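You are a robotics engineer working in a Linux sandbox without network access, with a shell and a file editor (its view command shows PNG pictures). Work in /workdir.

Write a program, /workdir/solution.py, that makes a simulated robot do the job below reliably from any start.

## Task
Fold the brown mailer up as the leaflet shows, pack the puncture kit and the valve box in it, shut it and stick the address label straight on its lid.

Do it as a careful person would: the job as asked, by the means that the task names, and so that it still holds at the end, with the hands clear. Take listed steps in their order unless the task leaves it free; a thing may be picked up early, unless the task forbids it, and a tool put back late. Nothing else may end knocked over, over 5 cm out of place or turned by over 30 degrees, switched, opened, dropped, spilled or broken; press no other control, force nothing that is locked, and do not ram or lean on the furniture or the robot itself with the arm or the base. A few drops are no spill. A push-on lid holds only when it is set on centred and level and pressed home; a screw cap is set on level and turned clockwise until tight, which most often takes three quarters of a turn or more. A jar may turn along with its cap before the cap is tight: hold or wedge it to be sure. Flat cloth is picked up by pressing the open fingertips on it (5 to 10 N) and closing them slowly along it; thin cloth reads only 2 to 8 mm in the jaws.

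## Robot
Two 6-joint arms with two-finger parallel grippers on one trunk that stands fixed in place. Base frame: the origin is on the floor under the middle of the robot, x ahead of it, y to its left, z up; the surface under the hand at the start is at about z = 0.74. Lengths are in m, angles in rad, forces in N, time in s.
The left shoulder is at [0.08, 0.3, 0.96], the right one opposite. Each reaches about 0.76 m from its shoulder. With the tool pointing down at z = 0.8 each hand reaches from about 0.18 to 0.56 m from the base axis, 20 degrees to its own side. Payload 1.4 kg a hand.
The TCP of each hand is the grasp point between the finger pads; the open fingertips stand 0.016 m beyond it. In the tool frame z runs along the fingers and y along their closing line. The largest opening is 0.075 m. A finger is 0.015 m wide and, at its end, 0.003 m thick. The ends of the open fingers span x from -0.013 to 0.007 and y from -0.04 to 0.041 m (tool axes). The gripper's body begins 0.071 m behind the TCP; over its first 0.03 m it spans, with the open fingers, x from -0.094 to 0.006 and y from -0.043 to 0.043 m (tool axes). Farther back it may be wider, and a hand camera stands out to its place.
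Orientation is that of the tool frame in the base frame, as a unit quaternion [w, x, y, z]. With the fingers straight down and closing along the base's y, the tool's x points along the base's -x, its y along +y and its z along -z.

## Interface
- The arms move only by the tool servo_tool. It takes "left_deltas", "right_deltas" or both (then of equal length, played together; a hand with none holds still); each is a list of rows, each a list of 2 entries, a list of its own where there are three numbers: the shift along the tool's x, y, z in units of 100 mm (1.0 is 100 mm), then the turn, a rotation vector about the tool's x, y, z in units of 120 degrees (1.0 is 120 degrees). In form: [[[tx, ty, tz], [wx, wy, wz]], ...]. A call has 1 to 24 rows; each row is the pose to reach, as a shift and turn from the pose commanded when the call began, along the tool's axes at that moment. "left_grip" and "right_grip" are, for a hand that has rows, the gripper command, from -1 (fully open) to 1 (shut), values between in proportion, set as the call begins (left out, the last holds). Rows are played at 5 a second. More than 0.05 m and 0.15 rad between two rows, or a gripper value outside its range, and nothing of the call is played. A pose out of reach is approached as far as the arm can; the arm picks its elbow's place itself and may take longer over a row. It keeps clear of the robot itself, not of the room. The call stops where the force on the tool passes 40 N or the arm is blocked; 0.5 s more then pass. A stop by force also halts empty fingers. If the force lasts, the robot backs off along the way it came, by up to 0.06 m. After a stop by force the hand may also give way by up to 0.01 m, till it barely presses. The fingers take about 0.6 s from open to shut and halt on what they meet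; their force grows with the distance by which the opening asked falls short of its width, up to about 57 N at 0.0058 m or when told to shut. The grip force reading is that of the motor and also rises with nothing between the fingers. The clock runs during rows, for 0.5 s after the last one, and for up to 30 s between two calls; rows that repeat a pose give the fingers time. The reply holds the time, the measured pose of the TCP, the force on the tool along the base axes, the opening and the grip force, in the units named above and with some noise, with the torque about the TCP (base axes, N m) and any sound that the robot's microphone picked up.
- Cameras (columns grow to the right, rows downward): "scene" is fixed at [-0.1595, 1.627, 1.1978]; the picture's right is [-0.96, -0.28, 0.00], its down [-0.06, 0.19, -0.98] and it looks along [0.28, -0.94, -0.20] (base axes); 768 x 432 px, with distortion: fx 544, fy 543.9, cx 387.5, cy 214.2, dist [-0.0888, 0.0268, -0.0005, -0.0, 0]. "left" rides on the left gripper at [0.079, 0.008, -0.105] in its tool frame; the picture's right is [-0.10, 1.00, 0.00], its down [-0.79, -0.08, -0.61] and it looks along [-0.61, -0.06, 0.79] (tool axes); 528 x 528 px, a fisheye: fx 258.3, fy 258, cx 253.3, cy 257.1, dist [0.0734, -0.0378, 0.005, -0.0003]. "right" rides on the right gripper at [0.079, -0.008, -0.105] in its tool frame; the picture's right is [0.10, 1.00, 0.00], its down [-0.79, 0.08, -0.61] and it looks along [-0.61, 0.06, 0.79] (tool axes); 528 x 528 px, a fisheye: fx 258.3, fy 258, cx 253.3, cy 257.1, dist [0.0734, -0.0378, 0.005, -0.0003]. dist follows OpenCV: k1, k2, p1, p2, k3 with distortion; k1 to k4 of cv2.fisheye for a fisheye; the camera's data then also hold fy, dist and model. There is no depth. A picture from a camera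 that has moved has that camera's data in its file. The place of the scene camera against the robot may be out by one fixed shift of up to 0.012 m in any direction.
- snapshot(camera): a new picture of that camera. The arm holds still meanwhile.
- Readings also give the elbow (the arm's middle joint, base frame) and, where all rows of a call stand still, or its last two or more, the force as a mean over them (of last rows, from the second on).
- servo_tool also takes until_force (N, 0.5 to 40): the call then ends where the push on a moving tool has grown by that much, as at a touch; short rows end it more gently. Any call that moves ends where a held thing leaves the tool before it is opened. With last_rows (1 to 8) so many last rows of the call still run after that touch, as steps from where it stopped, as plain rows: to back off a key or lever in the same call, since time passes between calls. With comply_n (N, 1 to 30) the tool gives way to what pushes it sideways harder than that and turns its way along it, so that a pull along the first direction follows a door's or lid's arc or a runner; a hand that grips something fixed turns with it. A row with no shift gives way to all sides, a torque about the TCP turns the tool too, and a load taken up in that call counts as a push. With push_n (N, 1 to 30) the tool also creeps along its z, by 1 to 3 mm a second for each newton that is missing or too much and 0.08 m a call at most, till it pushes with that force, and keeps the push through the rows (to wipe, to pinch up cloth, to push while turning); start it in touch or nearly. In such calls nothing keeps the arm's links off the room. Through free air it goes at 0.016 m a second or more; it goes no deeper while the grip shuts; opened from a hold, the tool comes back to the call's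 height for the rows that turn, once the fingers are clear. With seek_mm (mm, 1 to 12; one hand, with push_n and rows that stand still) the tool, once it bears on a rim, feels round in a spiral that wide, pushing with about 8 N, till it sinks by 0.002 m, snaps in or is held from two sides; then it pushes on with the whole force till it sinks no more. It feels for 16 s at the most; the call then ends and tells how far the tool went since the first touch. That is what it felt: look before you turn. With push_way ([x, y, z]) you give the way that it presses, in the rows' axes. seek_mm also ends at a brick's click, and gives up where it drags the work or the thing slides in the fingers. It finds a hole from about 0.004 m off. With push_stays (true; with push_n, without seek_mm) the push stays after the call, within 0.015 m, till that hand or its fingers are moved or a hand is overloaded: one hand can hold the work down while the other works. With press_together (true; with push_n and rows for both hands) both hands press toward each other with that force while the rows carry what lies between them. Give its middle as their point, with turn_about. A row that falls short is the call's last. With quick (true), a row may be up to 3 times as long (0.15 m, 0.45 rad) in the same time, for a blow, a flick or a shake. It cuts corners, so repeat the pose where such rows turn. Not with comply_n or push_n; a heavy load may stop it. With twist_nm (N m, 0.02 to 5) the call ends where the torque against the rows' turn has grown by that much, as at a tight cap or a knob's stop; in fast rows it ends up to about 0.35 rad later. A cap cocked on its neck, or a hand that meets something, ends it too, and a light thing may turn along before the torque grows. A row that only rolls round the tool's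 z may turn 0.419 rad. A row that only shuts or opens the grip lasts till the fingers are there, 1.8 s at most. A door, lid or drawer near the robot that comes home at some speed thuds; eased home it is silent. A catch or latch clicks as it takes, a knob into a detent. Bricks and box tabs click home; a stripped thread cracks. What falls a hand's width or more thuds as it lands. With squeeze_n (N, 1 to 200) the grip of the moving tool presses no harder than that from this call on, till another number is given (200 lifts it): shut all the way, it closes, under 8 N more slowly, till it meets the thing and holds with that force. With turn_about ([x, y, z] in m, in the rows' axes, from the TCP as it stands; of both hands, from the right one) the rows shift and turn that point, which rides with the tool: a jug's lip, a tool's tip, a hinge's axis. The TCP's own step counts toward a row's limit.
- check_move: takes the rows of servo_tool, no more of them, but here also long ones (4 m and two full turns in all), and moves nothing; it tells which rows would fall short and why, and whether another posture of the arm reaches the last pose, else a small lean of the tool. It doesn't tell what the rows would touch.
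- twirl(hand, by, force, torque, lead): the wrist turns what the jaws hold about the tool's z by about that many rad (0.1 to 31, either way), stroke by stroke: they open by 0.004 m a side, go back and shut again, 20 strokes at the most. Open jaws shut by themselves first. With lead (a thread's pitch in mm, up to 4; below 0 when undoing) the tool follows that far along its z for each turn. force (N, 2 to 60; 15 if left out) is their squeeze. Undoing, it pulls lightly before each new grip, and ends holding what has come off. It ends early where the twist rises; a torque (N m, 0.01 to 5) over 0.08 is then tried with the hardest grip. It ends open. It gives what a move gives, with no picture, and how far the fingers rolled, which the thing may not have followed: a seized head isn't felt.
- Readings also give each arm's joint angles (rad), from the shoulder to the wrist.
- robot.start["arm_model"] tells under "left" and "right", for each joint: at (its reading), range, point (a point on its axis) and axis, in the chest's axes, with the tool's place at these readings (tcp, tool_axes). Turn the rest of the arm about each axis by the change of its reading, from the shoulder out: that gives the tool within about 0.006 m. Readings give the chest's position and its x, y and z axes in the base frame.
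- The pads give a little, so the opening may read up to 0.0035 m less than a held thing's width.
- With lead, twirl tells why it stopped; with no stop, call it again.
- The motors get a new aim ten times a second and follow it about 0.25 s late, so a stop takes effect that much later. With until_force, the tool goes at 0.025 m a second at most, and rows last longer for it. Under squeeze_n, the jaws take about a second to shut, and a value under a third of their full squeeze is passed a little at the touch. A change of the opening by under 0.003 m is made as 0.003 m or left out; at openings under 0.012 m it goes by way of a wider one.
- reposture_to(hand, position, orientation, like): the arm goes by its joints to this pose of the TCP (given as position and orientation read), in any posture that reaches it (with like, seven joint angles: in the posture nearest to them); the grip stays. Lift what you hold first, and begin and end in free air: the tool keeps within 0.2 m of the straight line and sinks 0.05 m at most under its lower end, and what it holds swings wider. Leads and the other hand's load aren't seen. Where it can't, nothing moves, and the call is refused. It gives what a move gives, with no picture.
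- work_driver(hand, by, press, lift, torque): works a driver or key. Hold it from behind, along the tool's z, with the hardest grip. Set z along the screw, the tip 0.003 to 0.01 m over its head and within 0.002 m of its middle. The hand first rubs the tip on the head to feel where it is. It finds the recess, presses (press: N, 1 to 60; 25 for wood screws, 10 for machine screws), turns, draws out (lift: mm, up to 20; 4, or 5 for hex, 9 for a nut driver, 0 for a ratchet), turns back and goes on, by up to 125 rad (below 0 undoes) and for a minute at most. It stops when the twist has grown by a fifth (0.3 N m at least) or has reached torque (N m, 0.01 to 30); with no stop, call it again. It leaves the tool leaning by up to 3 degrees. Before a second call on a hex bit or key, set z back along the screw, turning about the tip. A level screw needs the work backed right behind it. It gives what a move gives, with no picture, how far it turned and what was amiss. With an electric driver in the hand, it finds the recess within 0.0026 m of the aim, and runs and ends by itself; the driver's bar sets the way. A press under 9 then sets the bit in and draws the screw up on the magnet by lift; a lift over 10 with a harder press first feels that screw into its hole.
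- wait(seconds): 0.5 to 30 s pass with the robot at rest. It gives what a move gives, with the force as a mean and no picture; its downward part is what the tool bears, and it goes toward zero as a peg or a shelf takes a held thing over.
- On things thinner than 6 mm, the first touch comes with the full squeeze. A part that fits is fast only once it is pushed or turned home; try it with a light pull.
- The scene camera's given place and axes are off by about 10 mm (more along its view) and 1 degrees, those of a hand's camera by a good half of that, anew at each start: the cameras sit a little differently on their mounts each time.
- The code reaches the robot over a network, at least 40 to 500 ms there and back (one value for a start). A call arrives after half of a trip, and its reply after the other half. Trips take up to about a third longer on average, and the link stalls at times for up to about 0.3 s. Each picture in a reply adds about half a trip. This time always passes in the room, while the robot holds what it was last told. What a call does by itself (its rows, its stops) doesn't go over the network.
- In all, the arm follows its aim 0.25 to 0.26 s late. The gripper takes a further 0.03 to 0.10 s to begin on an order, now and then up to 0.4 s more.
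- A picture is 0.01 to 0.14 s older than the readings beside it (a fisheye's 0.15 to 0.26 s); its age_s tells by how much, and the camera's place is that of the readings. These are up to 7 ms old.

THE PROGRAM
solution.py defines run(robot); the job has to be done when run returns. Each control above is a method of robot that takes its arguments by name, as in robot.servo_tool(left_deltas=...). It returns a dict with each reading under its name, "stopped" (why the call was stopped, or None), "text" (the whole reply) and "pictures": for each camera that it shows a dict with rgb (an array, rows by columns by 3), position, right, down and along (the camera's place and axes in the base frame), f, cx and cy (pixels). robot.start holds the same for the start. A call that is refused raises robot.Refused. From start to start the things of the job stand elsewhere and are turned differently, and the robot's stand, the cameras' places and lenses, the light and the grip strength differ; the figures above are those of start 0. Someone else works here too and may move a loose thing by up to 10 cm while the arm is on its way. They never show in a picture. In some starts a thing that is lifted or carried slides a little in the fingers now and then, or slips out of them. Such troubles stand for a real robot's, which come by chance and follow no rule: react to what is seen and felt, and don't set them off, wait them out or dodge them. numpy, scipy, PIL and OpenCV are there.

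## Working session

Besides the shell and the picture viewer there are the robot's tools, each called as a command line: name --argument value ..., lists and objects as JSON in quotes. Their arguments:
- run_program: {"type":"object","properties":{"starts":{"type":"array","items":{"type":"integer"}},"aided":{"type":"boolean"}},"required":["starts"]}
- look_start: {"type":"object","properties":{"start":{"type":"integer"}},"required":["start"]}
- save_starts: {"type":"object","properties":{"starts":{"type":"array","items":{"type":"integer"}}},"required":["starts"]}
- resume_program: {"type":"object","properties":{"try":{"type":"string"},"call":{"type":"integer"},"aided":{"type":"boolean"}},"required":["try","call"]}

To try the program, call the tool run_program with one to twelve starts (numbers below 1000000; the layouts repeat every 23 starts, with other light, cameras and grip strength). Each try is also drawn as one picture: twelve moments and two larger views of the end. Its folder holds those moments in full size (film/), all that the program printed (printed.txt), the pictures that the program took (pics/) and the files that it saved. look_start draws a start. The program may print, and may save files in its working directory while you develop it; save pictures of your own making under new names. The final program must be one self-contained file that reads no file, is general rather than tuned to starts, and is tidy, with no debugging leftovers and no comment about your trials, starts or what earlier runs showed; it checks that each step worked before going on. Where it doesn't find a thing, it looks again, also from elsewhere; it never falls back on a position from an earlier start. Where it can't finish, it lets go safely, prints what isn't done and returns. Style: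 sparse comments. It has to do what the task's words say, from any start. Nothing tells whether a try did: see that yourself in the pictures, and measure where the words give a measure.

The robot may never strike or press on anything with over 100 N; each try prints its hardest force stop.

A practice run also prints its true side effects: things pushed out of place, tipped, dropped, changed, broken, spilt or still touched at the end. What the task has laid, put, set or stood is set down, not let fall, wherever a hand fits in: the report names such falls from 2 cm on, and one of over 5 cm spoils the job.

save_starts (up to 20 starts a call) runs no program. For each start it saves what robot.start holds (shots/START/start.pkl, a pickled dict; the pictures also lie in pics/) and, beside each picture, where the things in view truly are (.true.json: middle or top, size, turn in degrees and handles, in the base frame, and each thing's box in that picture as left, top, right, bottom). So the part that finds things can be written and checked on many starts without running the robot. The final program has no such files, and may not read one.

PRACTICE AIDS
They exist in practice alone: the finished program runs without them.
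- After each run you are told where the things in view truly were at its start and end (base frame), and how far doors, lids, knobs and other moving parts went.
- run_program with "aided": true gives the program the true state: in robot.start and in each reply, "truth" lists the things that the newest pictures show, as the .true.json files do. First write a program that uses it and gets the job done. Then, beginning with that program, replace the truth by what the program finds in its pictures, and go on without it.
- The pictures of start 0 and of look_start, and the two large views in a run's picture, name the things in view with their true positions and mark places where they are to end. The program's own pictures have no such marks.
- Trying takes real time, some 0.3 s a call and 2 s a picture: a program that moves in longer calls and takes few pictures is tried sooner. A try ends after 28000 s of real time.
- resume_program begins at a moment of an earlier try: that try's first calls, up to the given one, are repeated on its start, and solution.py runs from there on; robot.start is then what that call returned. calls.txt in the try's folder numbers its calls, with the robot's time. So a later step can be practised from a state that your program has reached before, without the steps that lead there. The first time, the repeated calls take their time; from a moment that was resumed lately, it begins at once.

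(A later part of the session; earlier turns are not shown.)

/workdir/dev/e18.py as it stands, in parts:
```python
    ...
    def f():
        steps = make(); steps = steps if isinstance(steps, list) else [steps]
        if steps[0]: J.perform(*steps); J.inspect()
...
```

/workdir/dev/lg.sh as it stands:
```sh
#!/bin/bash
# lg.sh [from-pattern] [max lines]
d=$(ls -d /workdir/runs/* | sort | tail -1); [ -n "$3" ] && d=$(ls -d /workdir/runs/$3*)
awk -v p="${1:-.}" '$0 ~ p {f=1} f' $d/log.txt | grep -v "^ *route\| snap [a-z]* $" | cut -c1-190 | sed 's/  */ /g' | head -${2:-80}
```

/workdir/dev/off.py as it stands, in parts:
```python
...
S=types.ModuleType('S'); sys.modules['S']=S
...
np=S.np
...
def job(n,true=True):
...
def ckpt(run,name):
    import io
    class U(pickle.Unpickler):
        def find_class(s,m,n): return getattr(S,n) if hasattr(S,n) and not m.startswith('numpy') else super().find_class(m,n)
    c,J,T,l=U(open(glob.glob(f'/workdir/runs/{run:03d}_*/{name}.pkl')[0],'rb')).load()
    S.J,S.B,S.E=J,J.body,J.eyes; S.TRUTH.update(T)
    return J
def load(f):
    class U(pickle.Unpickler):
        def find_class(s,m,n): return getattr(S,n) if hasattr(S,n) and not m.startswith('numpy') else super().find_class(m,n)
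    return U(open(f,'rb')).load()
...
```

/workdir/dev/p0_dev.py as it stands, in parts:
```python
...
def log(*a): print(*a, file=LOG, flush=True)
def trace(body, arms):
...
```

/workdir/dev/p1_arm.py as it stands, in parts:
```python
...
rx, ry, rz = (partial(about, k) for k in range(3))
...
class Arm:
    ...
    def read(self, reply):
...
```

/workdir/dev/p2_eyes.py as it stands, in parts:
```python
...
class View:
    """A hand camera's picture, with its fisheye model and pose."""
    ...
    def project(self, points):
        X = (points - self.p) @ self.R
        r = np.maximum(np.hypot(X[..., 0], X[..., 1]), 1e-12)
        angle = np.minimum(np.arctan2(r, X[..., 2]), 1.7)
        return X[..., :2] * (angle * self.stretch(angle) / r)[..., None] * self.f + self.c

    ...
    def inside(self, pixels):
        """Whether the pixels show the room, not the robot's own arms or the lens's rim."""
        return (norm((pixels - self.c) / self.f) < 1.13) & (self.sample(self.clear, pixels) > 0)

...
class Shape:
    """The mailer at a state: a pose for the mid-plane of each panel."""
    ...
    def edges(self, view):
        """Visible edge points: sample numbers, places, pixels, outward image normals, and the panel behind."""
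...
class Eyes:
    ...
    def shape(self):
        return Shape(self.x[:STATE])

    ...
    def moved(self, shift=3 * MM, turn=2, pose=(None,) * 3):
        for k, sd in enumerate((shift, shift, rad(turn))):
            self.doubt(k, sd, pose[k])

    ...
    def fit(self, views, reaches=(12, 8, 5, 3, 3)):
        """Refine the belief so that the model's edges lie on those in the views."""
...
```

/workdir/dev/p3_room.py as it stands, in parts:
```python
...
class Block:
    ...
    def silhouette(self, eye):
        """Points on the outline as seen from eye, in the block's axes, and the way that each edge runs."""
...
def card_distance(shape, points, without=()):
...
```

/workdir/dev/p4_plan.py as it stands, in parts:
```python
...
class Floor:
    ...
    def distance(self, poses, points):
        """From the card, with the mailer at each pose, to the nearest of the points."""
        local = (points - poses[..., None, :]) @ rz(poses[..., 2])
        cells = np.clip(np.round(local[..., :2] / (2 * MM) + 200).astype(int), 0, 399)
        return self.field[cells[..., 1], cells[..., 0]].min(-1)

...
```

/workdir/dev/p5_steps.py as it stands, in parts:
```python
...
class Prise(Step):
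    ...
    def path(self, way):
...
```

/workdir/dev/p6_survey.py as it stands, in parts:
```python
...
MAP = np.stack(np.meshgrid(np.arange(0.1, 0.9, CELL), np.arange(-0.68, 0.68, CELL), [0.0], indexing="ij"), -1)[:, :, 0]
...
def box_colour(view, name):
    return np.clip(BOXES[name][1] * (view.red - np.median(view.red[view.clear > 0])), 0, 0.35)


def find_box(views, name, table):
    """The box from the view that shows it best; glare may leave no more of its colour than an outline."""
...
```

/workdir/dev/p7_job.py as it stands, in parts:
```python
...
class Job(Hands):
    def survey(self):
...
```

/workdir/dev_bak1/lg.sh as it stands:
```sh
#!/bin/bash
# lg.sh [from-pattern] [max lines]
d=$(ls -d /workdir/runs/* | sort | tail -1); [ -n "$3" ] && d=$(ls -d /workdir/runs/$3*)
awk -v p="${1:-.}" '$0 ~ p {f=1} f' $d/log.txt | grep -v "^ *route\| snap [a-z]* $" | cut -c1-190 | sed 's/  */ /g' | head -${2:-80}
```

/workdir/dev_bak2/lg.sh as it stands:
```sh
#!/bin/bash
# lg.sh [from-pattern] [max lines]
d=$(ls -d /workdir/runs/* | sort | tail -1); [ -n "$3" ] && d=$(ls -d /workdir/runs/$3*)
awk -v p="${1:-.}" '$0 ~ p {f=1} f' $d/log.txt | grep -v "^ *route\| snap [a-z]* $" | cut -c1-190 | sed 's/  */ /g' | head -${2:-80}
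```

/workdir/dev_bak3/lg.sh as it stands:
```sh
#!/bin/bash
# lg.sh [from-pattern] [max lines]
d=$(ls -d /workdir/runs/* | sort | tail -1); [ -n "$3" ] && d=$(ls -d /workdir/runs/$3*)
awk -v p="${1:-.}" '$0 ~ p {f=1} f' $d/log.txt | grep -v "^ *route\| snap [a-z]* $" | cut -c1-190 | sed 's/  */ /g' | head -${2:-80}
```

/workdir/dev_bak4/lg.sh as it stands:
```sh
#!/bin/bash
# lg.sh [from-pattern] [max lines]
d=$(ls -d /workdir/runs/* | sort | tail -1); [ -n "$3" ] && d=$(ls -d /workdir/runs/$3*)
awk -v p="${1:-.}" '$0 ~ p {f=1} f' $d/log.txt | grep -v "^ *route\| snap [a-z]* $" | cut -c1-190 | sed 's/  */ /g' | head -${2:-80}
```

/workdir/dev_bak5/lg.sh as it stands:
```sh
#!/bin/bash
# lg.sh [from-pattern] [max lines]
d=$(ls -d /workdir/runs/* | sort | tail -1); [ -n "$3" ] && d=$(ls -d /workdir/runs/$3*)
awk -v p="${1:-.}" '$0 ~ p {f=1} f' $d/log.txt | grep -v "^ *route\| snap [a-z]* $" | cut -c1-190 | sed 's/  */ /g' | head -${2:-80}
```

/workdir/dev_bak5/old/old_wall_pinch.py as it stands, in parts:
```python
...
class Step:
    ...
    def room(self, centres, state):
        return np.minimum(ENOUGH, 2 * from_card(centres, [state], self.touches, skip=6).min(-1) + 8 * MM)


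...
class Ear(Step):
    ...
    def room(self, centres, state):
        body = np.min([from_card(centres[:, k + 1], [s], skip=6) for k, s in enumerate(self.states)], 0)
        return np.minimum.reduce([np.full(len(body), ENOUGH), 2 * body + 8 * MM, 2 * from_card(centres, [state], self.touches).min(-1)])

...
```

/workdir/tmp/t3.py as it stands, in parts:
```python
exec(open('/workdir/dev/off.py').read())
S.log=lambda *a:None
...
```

View /workdir/tmp/a.png

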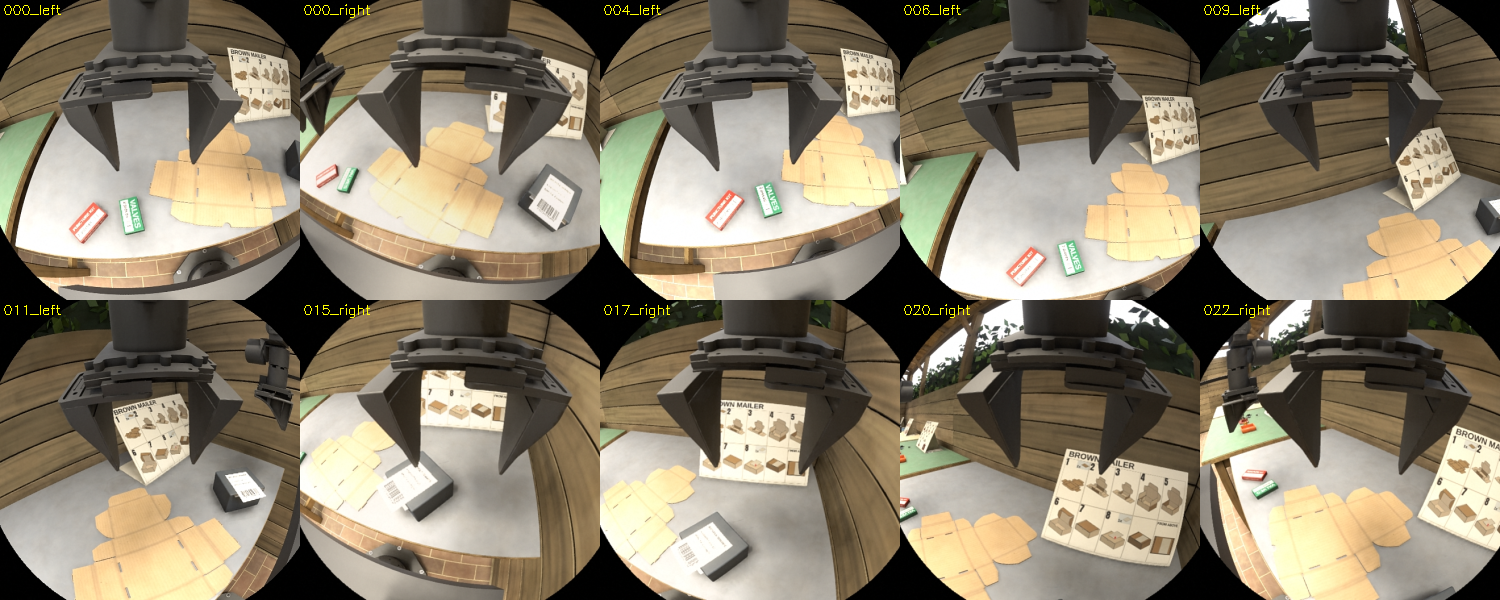

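```bash
cd /workdir/dev && cat > vw.py <<'E'
# recorded views
exec(open('/workdir/dev/off.py').read())
cv2=S.cv2
_J={}
def rec(f):
    d=pickle.load(open(f,'rb')); n=int(os.path.dirname(f).split('start')[-1].split('_')[0])
    if n not in _J: _J[n]=job(n%23 if n>19 else n,False)[0]
    J=_J[n]; v=S.View.__new__(S.View); vars(v).update(d['view'])
    v.arm=J.body.arms[d['side']<0]; v.arm.mount=d['mount']
    v.raw=cv2.imdecode(d['png'],1); v.rgb=cv2.GaussianBlur(np.float32(v.raw),(0,0),0.7)
    v.clear=np.unpackbits(d['clear']).reshape(528,528); v.d=d; v.J=J; v.n=int(f[-8:-4]); v.why=d['why']; v.file=f
    return v
def views(run,start,why=None):
    out=[rec(f) for f in sorted(glob.glob(f'/workdir/runs/{run:03d}_start{start}/v_*.pkl'))]
    return [v for v in out if why is None or v.why in why]
def sync_after(v):
    fs=sorted(glob.glob(os.path.dirname(v.file)+'/s_*.pkl')); fs=[f for f in fs if int(f[-8:-4])>=v.n]
    return pickle.load(open(fs[0],'rb')) if fs else None
def draw(v,state=None,im=None,scale=1):
    im=np.clip(v.rgb[...,::-1],0,255).astype(np.uint8) if im is None else im
    im=cv2.resize(im,None,fx=scale,fy=scale,interpolation=cv2.INTER_CUBIC)
    if state is not None:
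        k,pts,pix,nor,beh=S.Shape(state).edges(v)[:5]
        for p,b in zip(pix,beh): cv2.circle(im,(int(round((p[0]+.5)*scale-.5)),int(round((p[1]+.5)*scale-.5))),1,(0,255,0) if b<0 else (255,64,0),-1)
    im=np.ascontiguousarray(im[::-1,::-1]); cv2.putText(im,f'{v.n}{v.arm.name[0]} {v.why}',(3,16),0,0.55,(0,255,255),2); return im
def sheet(ims,cols=4,W=390,name='a'):
    ims=[cv2.resize(i,(W,W*i.shape[0]//i.shape[1]),interpolation=cv2.INTER_AREA) for i in ims]
    while len(ims)%cols: ims.append(ims[0]*0)
    cv2.imwrite(f'/workdir/tmp/{name}.png',np.vstack([np.hstack(ims[i:i+cols]) for i in range(0,len(ims),cols)]))
E
cat > ../tmp/v1.py <<'E'
exec(open('/workdir/dev/vw.py').read())
V=views(61,3,['inspect']); print([v.n for v in V])
sheet([draw(v) for v in V[4:24:1]][:20],5,310)
E
python3 ../tmp/v1.py; grep "PLAN\|MARK\|SYNC\|fit\|sight\|in hand\|!!" ../runs/061_start3/log.txt | sed 's/  */ /g' | cut -c1-170 | tail -n +8
```

```text
[65, 68, 83, 85, 102, 104, 121, 123, 151, 154, 163, 165, 184, 186, 213, 216, 244, 246, 259, 261, 288, 290, 319, 322, 339, 341, 367, 369, 397, 399, 415, 417]
PLAN aside valve box 92 (np.float64(26.92789203412225), (180, 30, 0))
 fit 166 off [ 7.1 -0.9] 0.0 {}
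 sight valve box [-2.9 -1. -0.7]
 in hand 0.873015873015873 0.7415694553455947
 fit 0 off [ 7. -0.7] 0.1 {}
PLAN Slide 27.2 [562. -11.7 70.1] [480. 40. 150.] 40 40
 fit 156 off [ 7.4 -1.4] -0.1 {}
 fit 94 off [ 7.9 -0.5] 0.0 {}
 SYNC {}
 fit 369 off [ 8.7 -0.5] 0.4 {}
PLAN Slide 30.0 [501.7 33.5 129.4] [480. 40. 150.] 11 11
 fit 150 off [ 8.2 -0.2] 0.4 {}
 fit 116 off [ 8.1 -0. ] 0.4 {}
 SYNC {}
 fit 360 off [7.7 0.4] 0.1 {}
PLAN Slide 30.0 [484.7 37.4 143.1] [480. 40. 150.] 4 4
 fit 134 off [7.6 0.2] 0.2 {}
 fit 97 off [7.5 0.2] 0.2 {}
 SYNC {}
 fit 363 off [ 7.7 -0.4] 0.4 {}
PLAN front 22.9 left [-1, 60, 10] seat 
 fit 127 off [ 7.4 -0.7] 0.4 {}
 SYNC {'front': 10}
 fit 266 off [ 6.5 -0.7] 0.4 {}
MARK prise 124
PLAN back 24.1 left 180/40/-45 180/40/-45 180/40/-45 180/40/-45 seat [50. 98. 3.] (180, 0, 15)
 fit 175 off [6.5 0. ] 0.3 {}
 fit 134 off [5.6 1.1] 0.8 {}
 SYNC {'front': 9, 'back': 32, 'rock': 33}
 fit 399 off [12.6 7.1] 0.1 {}
MARK tilt 155
PLAN rock 27.8 left [45. 23. 52.] (150, 20, 15) seat 
 fit 129 off [12. 6.4] 0.2 {}
 SYNC {'front': 9, 'back': 33}
 fit 298 off [ 6.6 -0.6] 0.2 {}
MARK flatten 166
PLAN Slide 23.5 [483.6 40.4 146.2] [480. 40. 180.] 13 13
 fit 117 off [ 6.5 -0.4] 0.2 {}
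 fit 83 off [ 6.9 -0.3] 0.2 {}
 SYNC {'front': 11, 'back': 33}
 fit 251 off [6.6 1.2] -0.1 {}
PLAN front 24.3 left 180/20/-45 180/20/-45 180/20/-45 180/20/-45 seat [42. 39. 6.] (150, 40, 30)
 fit 92 off [6.5 1. ] -0.1 {}
 fit 72 off [6.9 2.4] -0.1 {}
 SYNC {'front': 78, 'back': 33}
 fit 291 off [6.9 0.4] 0.2 {}
MARK front 217
PLAN back 20.7 right -60/40/-45 -60/40/-45 -60/40/-45 -60/40/-45 seat [114. -20. 6.] (-120, 40, -30)
 fit 95 off [ 7. -0.2] 0.1 {}
 fit 25 off [5.3 1.9] 0.0 {}
 SYNC {'front': 79, 'back': 84, 'back_ear_r': -4, 'back_ear_l': -4}
 fit 397 off [8.2 0.8] -0.1 {}
MARK back 247
PLAN Carry 26.6 [490.2 43.8 170.9] [441.7 41.2 239.3] 30 43
 fit 182 off [8.1 0.7] -0.2 {}
 SYNC {'front': 78, 'back': 83, 'back_ear_r': -4, 'back_ear_l': -4}
 fit 389 off [ 7.4 -1. ] 0.2 {}
PLAN front_ear_l 24.6 left 90/20/-45 90/20/-45 90/20/-45 90/20/-45 seat [39. 24. 5.] (180, 20, -15)
 fit 57 off [ 7.4 -1.3] 0.2 {}
 fit 139 off [ 5.5 -0.2] 0.3 {}
 SYNC {'front': 72, 'back': 84, 'back_ear_r': -4, 'front_ear_l': 88, 'back_ear_l': -4}
 fit 434 off [ 7.6 -0.4] 0.4 {'front_ear_l': (94, 89)}
MARK front_ear_l 291
PLAN front_ear_r 19.2 right -150/-20/-30 -120/-20/-30 -120/0/-30 -150/40/-30 seat [-17. -25. 5.] (60, 20, 0)
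 fit 169 off [ 7.3 -0.7] 0.4 {'front_ear_l': (93, 89)}
 fit 159 off [ 7.4 -0.3] 0.3 {'front_ear_l': (93, 89)}
 SYNC {'front': 67, 'back': 84, 'front_ear_r': 88, 'back_ear_r': -4, 'front_ear_l': 89, 'back_ear_l': -4}
 fit 293 off [ 7.2 -0.1] 0.6 {}
MARK front_ear_r 323
PLAN Carry 30.0 [ 440.2 41.9 -120.4] [420. 40. -90.] 14 14
 fit 105 off [ 6.9 -0.3] 0.6 {}
 SYNC {'front': 68, 'back': 84, 'front_ear_r': 90, 'back_ear_r': -4, 'front_ear_l': 89, 'back_ear_l': -4}
 fit 376 off [ 9.1 -0.4] 0.2 {}
PLAN back_ear_l 23.4 left 30/40/-30 60/40/-30 60/40/-15 60/40/-15 seat [ 39. -30. 5.] (180, 20, 0)
 fit 90 off [ 8.1 -0.2] 0.2 {}
 fit 75 off [6.7 0.7] 0.6 {}
 SYNC {'front': 67, 'back': 72, 'front_ear_r': 88, 'back_ear_r': -4, 'front_ear_l': 89, 'back_ear_l': 88}
 fit 333 off [ 7.2 -1.1] 0.3 {'front_ear_r': (86, 88)}
MARK back_ear_l 370
PLAN back_ear_r 19.5 right 150/40/30 120/40/30 120/40/30 120/40/30 seat [-20. -24. 5.] (90, 20, 0)
 fit 124 off [ 7.2 -1.4] 0.3 {}
 fit 80 off [5.6 0.6] 0.2 {}
 SYNC {'front': 67, 'back': 67, 'front_ear_r': 89, 'back_ear_r': 88, 'front_ear_l': 90, 'back_ear_l': 87}
 fit 264 off [ 7.5 -1.1] 0.3 {}
MARK back_ear_r 400
PLAN back_ear_r 14.1 right [(110, 82), 1, -45] seat 
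 fit 82 off [ 7.3 -1.1] 0.3 {}
 SYNC {'front': 67, 'back': 85, 'front_ear_r': 89, 'back_ear_r': 88, 'front_ear_l': 90, 'back_ear_l': 87}
 fit 310 off [ 6.7 -1.4] 0.6 {}
MARK stand 418
PLAN inner_r 22.5 right [1, -15, 20] seat [(0, -88), 1, -45]
 fit 79 off [ 6.7 -1.6] 0.5 {}
 fit 149 off [6.8 0.8] 0.6 {}
 !! stopped in row 8 (right hand): the force on the tool passed its limit at 40 N (the readings are from after the stop); the commanded pose is now the measured one ['sto
```

View /workdir/tmp/a.png

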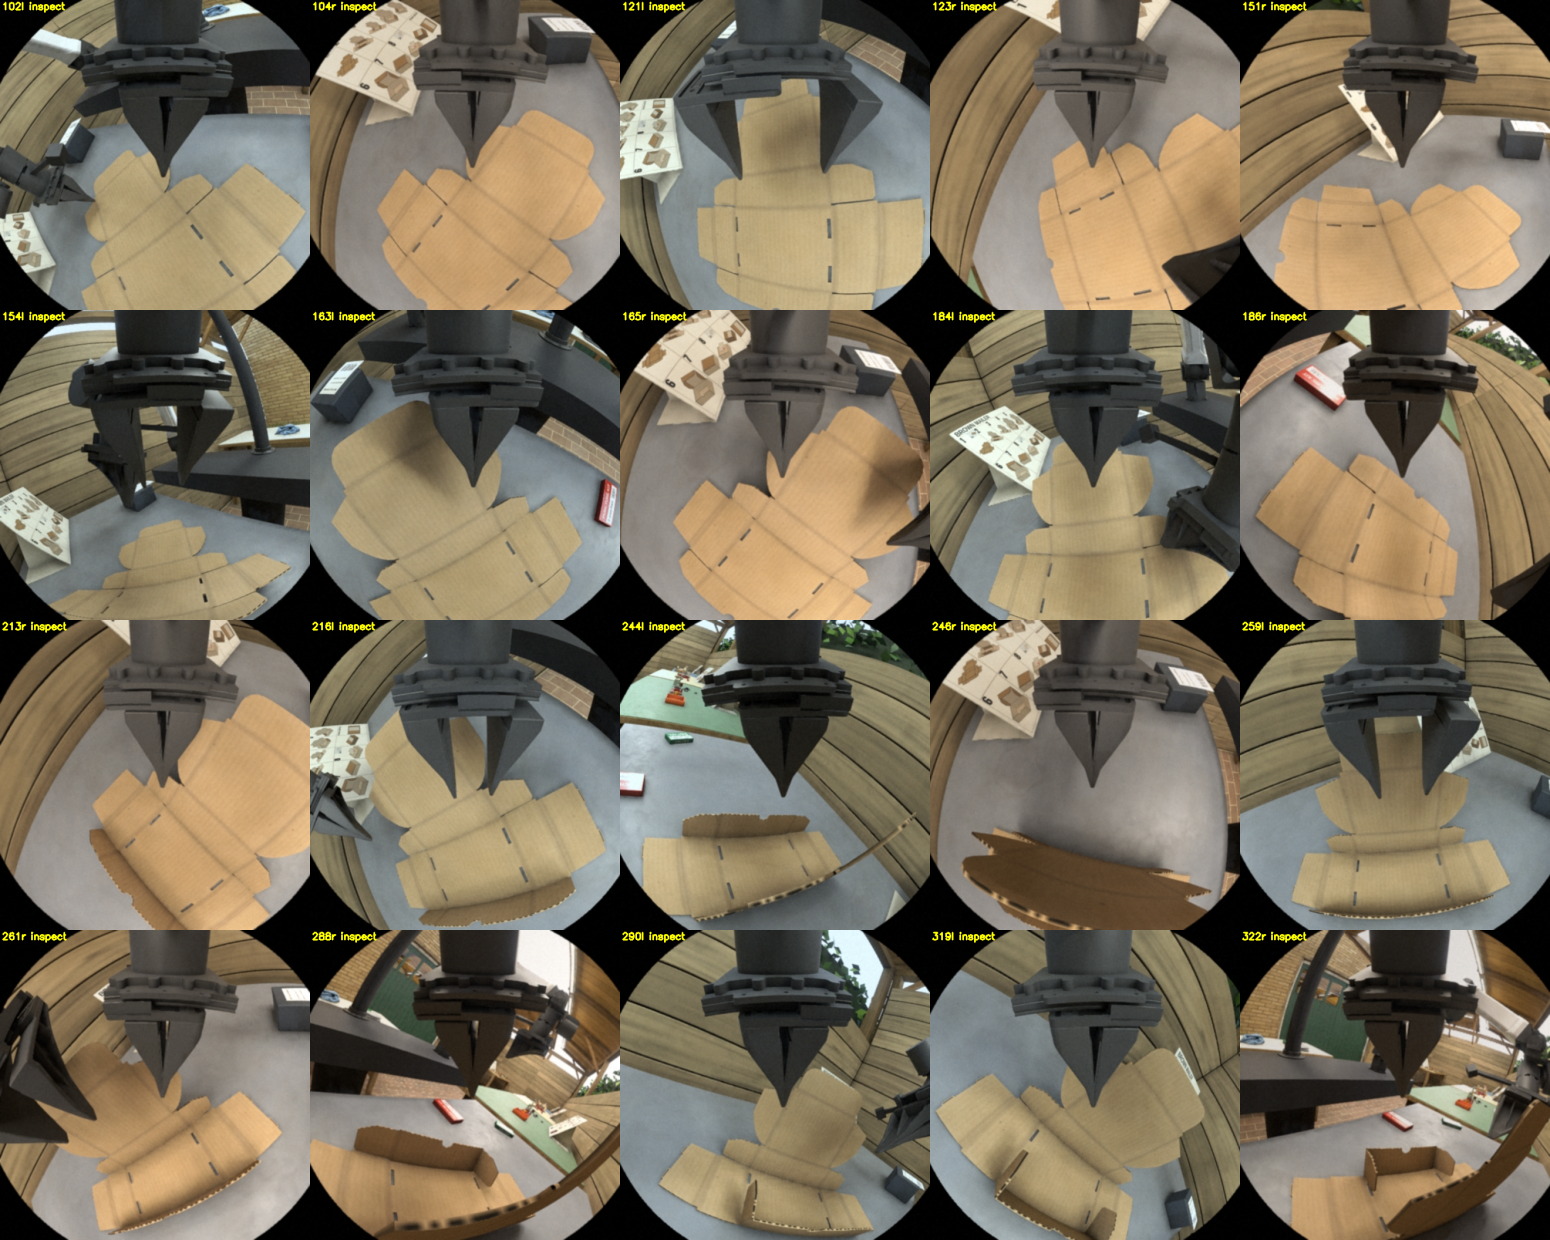

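```bash
cd /workdir/dev && ./lg.sh "MARK stand" 40 061_start3; cat > ../tmp/v1.py <<'E'
exec(open('/workdir/dev/vw.py').read())
V=[views(61,0)[-1],views(61,5)[-1]]+views(61,3)[-2:]
sheet([draw(v,v.d['x'][:18]) for v in V],4,390)
E
python3 ../tmp/v1.py; ./lg.sh "PLAN Slide" 22 061_start3
```

```text
MARK stand 418
PLAN inner_r 22.5 right [1, -15, 20] seat [(0, -88), 1, -45]
419 r [249.7 -29.6 209.6] e [-131.1 116.2 -20.4] F [-2. 4. 1.] g 40.3/0 w[11. 5.8 57.6] 
420 r [ 380.8 -145.1 232.4] e [0.1 0.7 2.4] F [-0. 2. 1.] g 40.3/0 
421 l [-75. -26.7 114.9] e [-75. 60.8 52.2] F [ 0. 2. -0.] g 36.0/0 w[-55.4 -8.7 43.9] 
422 l [ 0.3 -87.2 61.4] e [ 0.3 0.3 -1.3] F [-1. -1. 1.] g 36.0/0 
 fit 79 off [ 6.7 -1.6] 0.5 {}
424 l [ 0.8 -86.6 61.2] e [ 0.8 0.9 -1.5] F [-0. -1. 0.] g 36.0/0 
425 l [ -0.1 -71.1 24.9] e [-0.1 0.7 -1. ] F [-1. -1. 2.] g 36.0/0 
426 l [ 1.1 -69.1 25.7] e [ 1.1 2.7 -0.2] F [-0. -1. 0.] g 2.6/23 mailer=(415, 40, 742, -91, 0) back=83
427 l [ 1.3 -60.1 28.2] e [1.3 1.8 0.2] F [-0. -2. 2.] g 2.6/24 mailer=(413, 41, 742, -91, 0) front=89
428 r [215.7 -9.8 12.7] e [ 0.4 -0.4 -0.9] F [1. 2. 2.] g 0.0/37 mailer=(413, 41, 741, -91, 0)
 fit 149 off [6.8 0.8] 0.6 {}
430 r [216. -8.1 13.2] e [ 0.7 1.3 -0.4] F [ 1. -1. 2.] g 0.0/37 
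431 r [211.2 -8.5 3.9] e [-0.1 0.9 1.3] F [1. 1. 1.] g 0.0/37 
432 l [ 0.2 -60.1 51.9] e [ 0.2 2.2 -0.1] F [ 0. 1. -1.] g 2.6/23 mailer=(413, 43, 754, -91, 11) front=76 outer_r=1 back=81
433 r [199.1 -7.9 5.9] e [9.8 1.5 3.3] F [-1. -0. -0.] g 0.0/0 mailer=(411, 51, 753, -90, 9) front=80 inner_r=1 top_r=1 outer_r=2 back=80
 !! stopped in row 8 (right hand): the force on the tool passed its limit at 40 N (the readings are from after the stop); the commanded pose is now the measured one ['stopped in row 8 (rig
PLAN Slide 27.2 [562. -11.7 70.1] [480. 40. 150.] 40 40
50 l [266.1 155.2 42.6] e [204.1 113.2 29.6] F [-1. 4. 1.] g 0.0/40 w[-3.8 17.6 56.6] 
51 l [64.1 40.3 15.7] e [ 2.1 -1.7 2.7] F [1. 3. 1.] g 0.0/41 
52 l [61.8 41.4 14.4] e [-0.2 -0.6 1.4] F [-0. -0. 1.] g 0.0/41 
 fit 156 off [ 7.4 -1.4] -0.1 {}
54 l [61.8 41.8 13.6] e [-0.2 -0.2 0.6] F [-1. -0. -0.] g 0.0/41 
55 r [-221.4 115.6 105.9] e [-171.4 -96.4 92.9] F [ 0. -0. 1.] g 0.0/42 w[ 15.5 2.4 -58.1] 
56 r [-51.1 211.6 12.9] e [-1.1 -0.4 -0.1] F [-3. 1. 0.] g 0.0/42 
 fit 94 off [ 7.9 -0.5] 0.0 {}
58 r [-51.4 211.3 12.1] e [-1.4 -0.7 -0.9] F [ 2. -1. -1.] g 0.0/41 
59 l [62. 41.3 4.3] e [-0. -0.7 1.3] F [ 0. -1. 1.] g 0.0/41 
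59 r [-50.9 211.3 6.5] e [-0.9 -0.7 3.5] F [-2. 1. 5.] g 0.0/42 mailer=(555, -11, 742, 70, 0)
60 l [61.7 39.5 5. ] e [-0.3 -2.5 2. ] F [0. 1. 6.] g 0.0/40 
60 r [-48.8 209.9 7.4] e [ 1.2 -2.1 4.4] F [-3. 2. 10.] g 0.0/41 mailer=(555, -11, 741, 70, 0)
61 l [53.6 42. 8.2] e [-8.4 0. 5.2] F [-2. -1. 3.] g 0.0/41 w[-0.5 2.5 0.5] 
61 r [-47.9 207.1 4.9] e [ 2.1 -4.9 1.9] F [5. 3. 7.] g 0.0/41 mailer=(493, 33, 742, 129, 0)
62 l [56.6 42.2 6.2] e [-5.4 0.2 3.2] F [-2. -1. -1.] g 0.0/40 w[-0.4 1.9 0.3] 
62 r [-47.9 207.4 4.6] e [ 2.1 -4.6 1.6] F [2. 1. 3.] g 0.0/41 mailer=(493, 34, 742, 129, 0)
63 l [60.2 42.3 23.5] e [-1.8 0.3 0.5] F [ 0. 0. -2.] g 0.0/41 
63 r [-48.7 209.1 22.7] e [ 1.3 -2.9 -0.3] F [-1. -1. -1.] g 0.0/41 
64 l [123.4 50. 86.9] e [ 0.1 1.3 -0.7] F [-1. 2. -1.] g 0.0/41 
66 r [-18.5 180.3 45.6] e [ 47.6 53.7 -50.7] F [-1. -1. -1.] g 0.0/42 w[-5.3 37.2 91.7] Traceback (most recent call last):
  File "/workdir/dev/../tmp/v1.py", line 3, in <module>
    sheet([draw(v,v.d['x'][:18]) for v in V],4,390)
           ~~~~^^^^^^^^^^^^^^^^^
  File "<string>", line 23, in draw
  File "solution.py", line 581, in __init__
    turned = R @ rot(axis * state[2 + k])
                            ~~~~~^^^^^^^
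IndexError: index 18 is out of bounds for axis 0 with size 18
```

View /workdir/tmp/a.png

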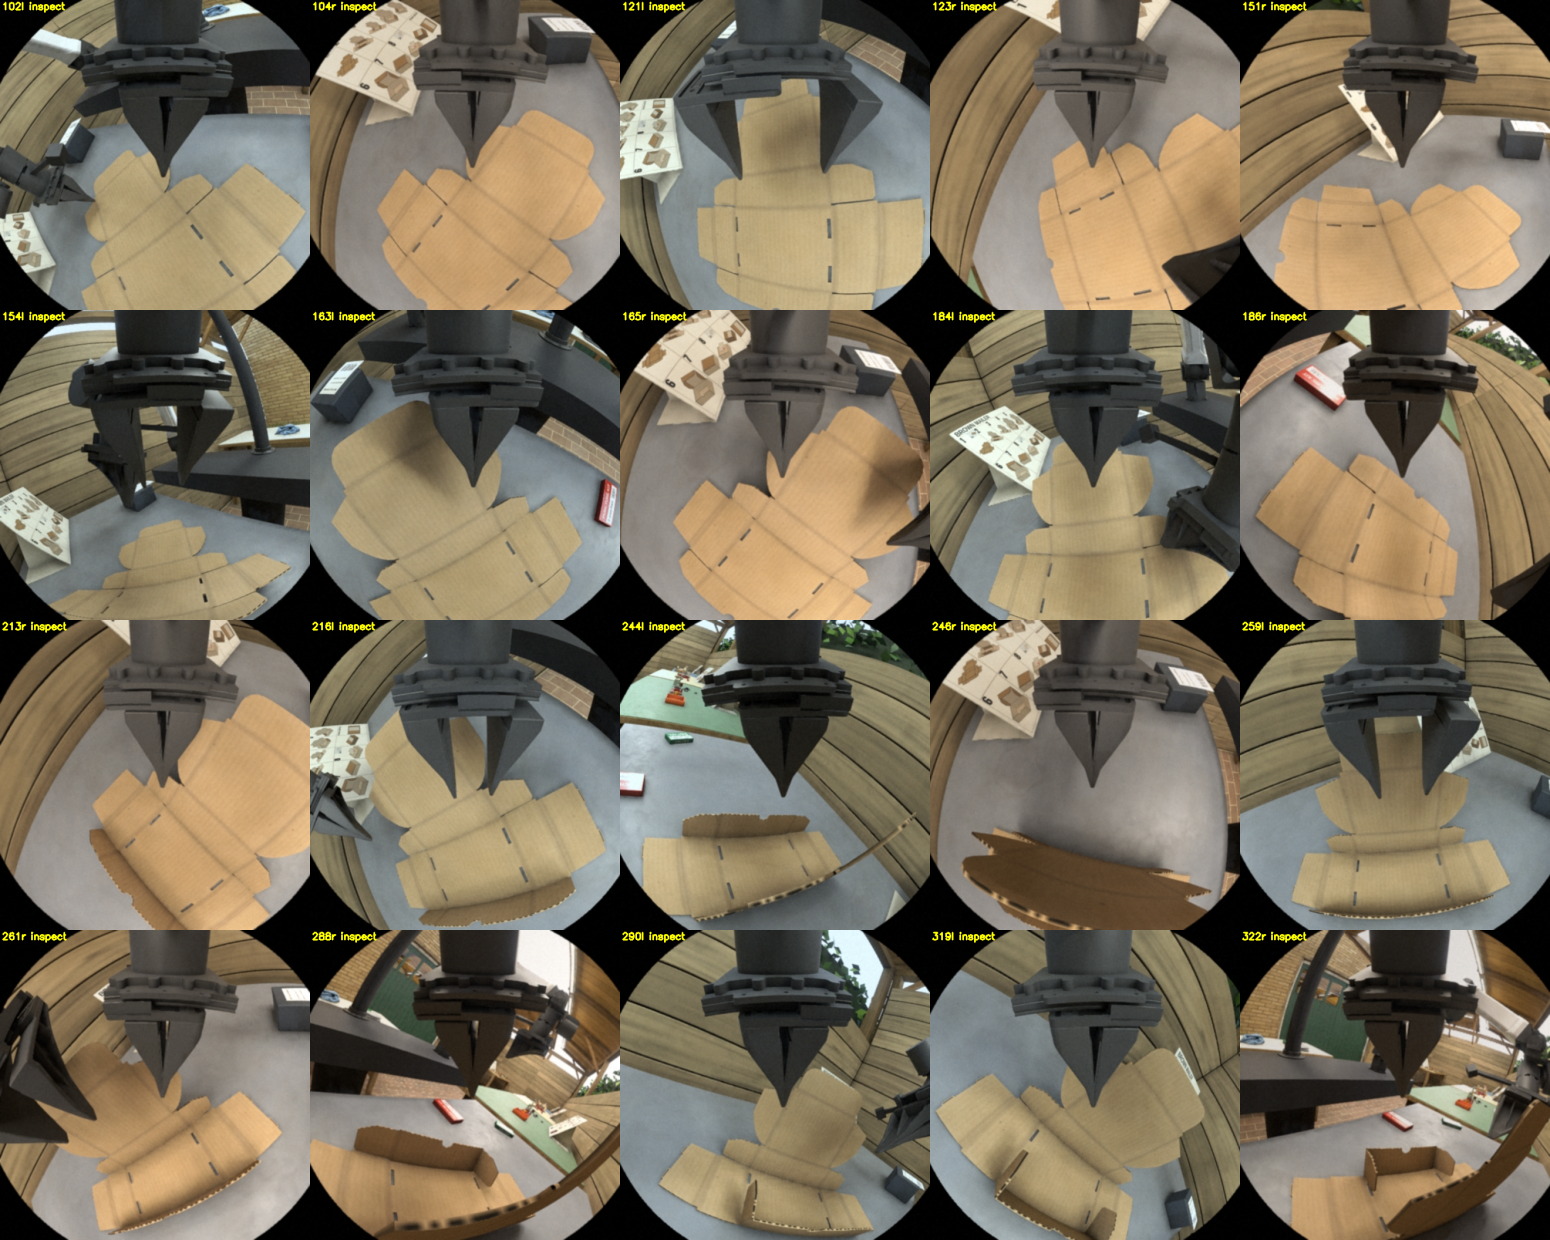

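```bash
cd /workdir/dev && sed -i 's/\[:18\]/[:S.STATE]/' ../tmp/v1.py && python3 ../tmp/v1.py && echo ok; tail -3 ../runs/061_start3/calls.txt | cut -c1-300; tail -4 ../runs/061_start3/log.txt | cut -c1-600
```

```text
ok
431 967.5 s servo_tool
432 969.4 s servo_tool
433 971.4 s servo_tool
431 r [211.2  -8.5   3.9] e [-0.1  0.9  1.3] F [1. 1. 1.] g 0.0/37  
432 l [  0.2 -60.1  51.9] e [ 0.2  2.2 -0.1] F [ 0.  1. -1.] g 2.6/23  mailer=(413, 43, 754, -91, 11) front=76 outer_r=1 back=81
433 r [199.1  -7.9   5.9] e [9.8 1.5 3.3] F [-1. -0. -0.] g 0.0/0  mailer=(411, 51, 753, -90, 9) front=80 inner_r=1 top_r=1 outer_r=2 back=80
   !! stopped in row 8 (right hand): the force on the tool passed its limit at 40 N (the readings are from after the stop); the commanded pose is now the measured one ['stopped in row 8 (right hand): the force on the tool passed its limit at 40 N (the readings are from after the stop); the commanded pose is now the measured one']
```

View /workdir/tmp/a.png

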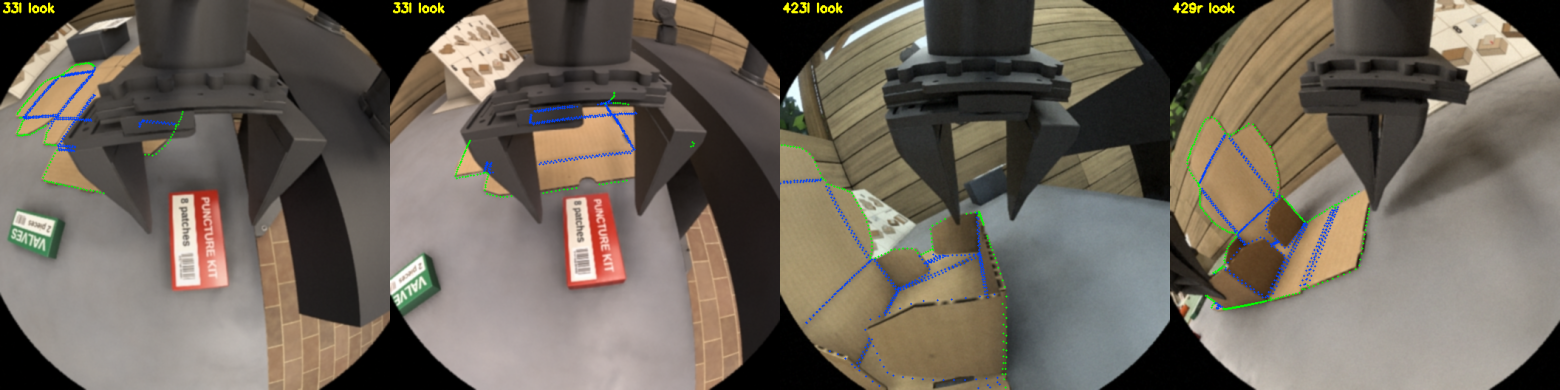

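```bash
cd /workdir/dev && cat > ../tmp/v1.py <<'E'
exec(open('/workdir/dev/vw.py').read())
ims=[]
for n in (0,5):
    v=views(61,n)[-1]; J=ckpt(61,'x') if 0 else load(f'/workdir/runs/061_start{n}/cal.pkl')[1]
    print(J.room.table.centre,J.room.table.half,J.room.table.yaw, J.room.blocks['puncture kit'].pose, v.d['truth']['puncture kit']['centre'])
    print(S.find_box([v],'puncture kit',J.room.table))
    c=S.box_colour(v,'puncture kit'); b=S.copy(J.room.blocks['puncture kit']); print(b.trace(v,c,0.05),b.pose)
    im=cv2.cvtColor(np.uint8(c*700),cv2.COLOR_GRAY2BGR); im[v.clear==0,0]=150
    for p in v.project(b.centre+b.silhouette(v.p)[0]@S.rz(-b.yaw)): cv2.circle(im,tuple(np.int32(p)),1,(0,255,0),-1)
    ims.append(draw(v,None,im))
sheet(ims,2,450)
E
python3 ../tmp/v1.py
```

```text
[0.5 0.1 0.7] [0.3 0.6 0. ] 0.0 [0.2 0.4 1.6] [0.233, 0.359, 0.748]
  box puncture kit 0
None
0.42857142857142855 [0.2 0.4 1.6]
[0.5 0.  0.7] [0.3 0.6 0. ] -0.017453292519943295 [0.3 0.3 1.7] [0.268, 0.28, 0.748]
  box puncture kit 0
None
0.5 [0.3 0.3 1.7]
```

View /workdir/tmp/a.png

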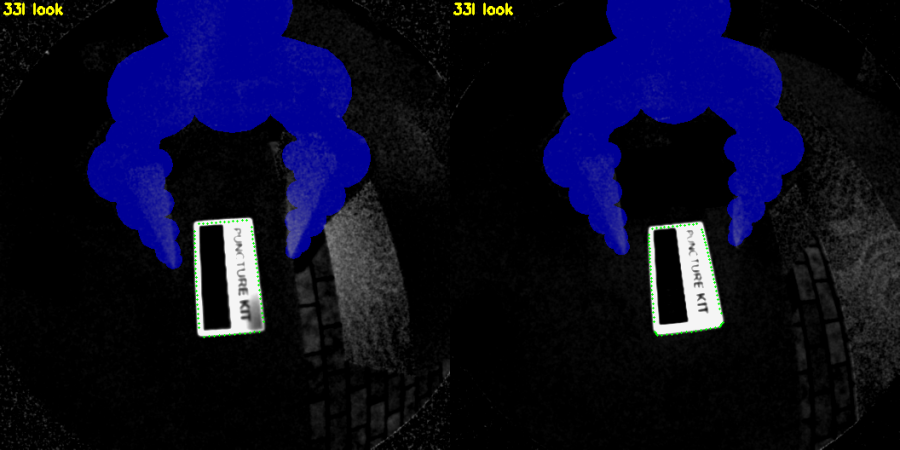

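```bash
cd /workdir/dev && cat > ../tmp/v2.py <<'E'
exec(open('/workdir/dev/vw.py').read())
S.log=lambda *a:None
np.set_printoptions(precision=2)
rows=[]
for n in range(10):
    V,J,T=survey(n); E=J.eyes
    E.x=np.insert(E.x,S.STATE-1,0); E.P=np.insert(np.insert(E.P,S.STATE-1,0,0),S.STATE-1,0,1); E.P[S.STATE-1,S.STATE-1]=1e-8
    pose=load(f'lay{n}.pkl')[0]; E.moved(0.005,2,pose); E.fit(V,(22,16,10,6,4,3)); sh=E.shape
    P=S.MAP.reshape(-1,3)+S.TABLE*S.UP; d=S.card_distance(sh,P+[0,0,0.0015])
    m=np.uint8((d<0).reshape(S.MAP.shape[:2])); inner=cv2.erode(m,np.ones((5,5))).ravel()>0
    table=load(f'lay{n}.pkl')[1]; ring=(d>0.012)&(d<0.04)&(table.distance(P)<1e-6)&(P[:,0]>table.centre[0]-table.half[0]+0.02)
    for name in ('left','right'):
        C,Tb=[],[]
        for v in V:
            if v.arm.name!=name: continue
            for sel,out in ((inner,C),(ring,Tb)):
                px=v.project(P[sel]); px=np.int32(px[v.inside(px)].round()); out.append(v.rgb[px[:,1],px[:,0]])
        C,Tb=np.vstack(C),np.vstack(Tb)
        t=lambda c:np.log((c[:,0]+8)/(c[:,2]+8))
        Tb=Tb[Tb.mean(1)>70]; C=C[C.mean(1)>70]; t0=np.median(t(Tb))
        rows.append((np.c_[C,t(C)-t0],np.c_[Tb,t(Tb)-t0]))
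        print(n,name[0],'table',np.median(Tb,0),'t0 %.2f'%t0,'card',np.median(C,0),np.percentile(t(C)-t0,(2,10,50,90)))
C,Tb=(np.vstack([r[k] for r in rows]) for k in (0,1))
for b in range(40,260,20):
    c=C[(C[:,2]>=b)&(C[:,2]<b+20)]; t=Tb[(Tb[:,2]>=b)&(Tb[:,2]<b+20)]
    print(b,len(c),np.percentile(c[:,3],(2,10,50,90)) if len(c) else '',len(t),np.percentile(t[:,3],(2,10,50,90,95)) if len(t) else '')
E
python3 ../tmp/v2.py
```

```text
0 l table [134.38 128.75 123.12] t0 0.08 card [188.   150.88 105.69] [0.41 0.44 0.47 0.49]
0 r table [162.88 153.75 145.38] t0 0.11 card [220.   176.   123.94] [0.11 0.41 0.45 0.48]
1 l table [136.38 136.   128.75] t0 0.05 card [190.5  160.88 113.75] [0.37 0.4  0.44 0.47]
1 r table [162.94 163.38 156.  ] t0 0.04 card [221.12 188.75 135.75] [0.35 0.38 0.43 0.47]
2 l table [135.12 133.25 127.06] t0 0.05 card [191.5  158.25 109.69] [0.41 0.45 0.47 0.49]
2 r table [174.62 166.25 157.12] t0 0.10 card [238.25 189.88 131.25] [0.32 0.37 0.46 0.49]
3 l table [140.25 151.12 154.12] t0 -0.09 card [185.25 166.12 124.62] [0.41 0.44 0.47 0.49]
3 r table [149.25 143.5  137.25] t0 0.08 card [195.25 156.5  109.19] [0.42 0.44 0.47 0.49]
4 l table [144.75 153.5  153.62] t0 -0.06 card [202.   179.5  133.62] [0.39 0.42 0.45 0.48]
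4 r table [177.5  173.88 165.88] t0 0.06 card [246.38 207.   148.75] [0.3  0.35 0.42 0.46]
5 l table [146.38 135.5  132.  ] t0 0.09 card [202.25 157.75 113.56] [0.4  0.44 0.46 0.48]
5 r table [151.5  146.   142.38] t0 0.06 card [200.62 162.   117.75] [0.35 0.42 0.45 0.48]
6 l table [174.25 163.   151.62] t0 0.13 card [240.5  191.   132.12] [0.26 0.36 0.44 0.48]
6 r table [171.5  162.12 151.75] t0 0.12 card [228.12 190.5  134.62] [0.27 0.33 0.41 0.46]
7 l table [139.38 135.5  133.62] t0 0.04 card [184.   149.5  106.38] [0.43 0.45 0.48 0.5 ]
7 r table [151.88 151.75 150.5 ] t0 0.01 card [198.12 165.5  120.81] [0.4  0.43 0.46 0.49]
8 l table [170.5  167.5  160.75] t0 0.06 card [243.12 202.75 146.62] [0.21 0.28 0.43 0.47]
8 r table [191.5  185.12 174.62] t0 0.08 card [244.5  217.12 159.38] [0.05 0.12 0.34 0.45]
9 l table [128.5  132.75 135.5 ] t0 -0.06 card [185.38 160.   120.81] [0.39 0.43 0.47 0.49]
9 r table [146.88 152.   152.88] t0 -0.04 card [224.62 197.25 148.75] [0.27 0.35 0.43 0.47]
40 162 [0.24 0.3  0.44 0.48] 8 [0.29 0.42 0.98 1.26 1.26]
60 1344 [-0.01  0.05  0.35  0.51] 1293 [-0.08 -0.05  0.01  0.08  0.13]
80 32920 [0.37 0.46 0.49 0.51] 3279 [-0.04 -0.02  0.01  0.05  0.09]
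100 146874 [0.41 0.44 0.47 0.49] 17100 [-0.03 -0.01  0.01  0.04  0.04]
120 134274 [0.37 0.42 0.45 0.47] 44901 [-0.03 -0.02  0.01  0.02  0.03]
140 71095 [0.32 0.36 0.41 0.45] 55798 [-0.03 -0.02 -0.    0.02  0.02]
160 20641 [0.24 0.28 0.35 0.41] 28099 [-0.03 -0.02 -0.01  0.01  0.01]
180 8048 [0.13 0.17 0.23 0.34] 12004 [-0.02 -0.02 -0.01  0.01  0.01]
200 2801 [0.05 0.07 0.11 0.22] 3841 [-0.02 -0.02 -0.01  0.01  0.05]
220 596 [-0.04  0.    0.03  0.05] 1469 [-0.06 -0.03 -0.02 -0.01  0.  ]
240 95 [-0.11 -0.1  -0.09 -0.06] 776 [-0.11 -0.1  -0.08 -0.01 -0.01]
```

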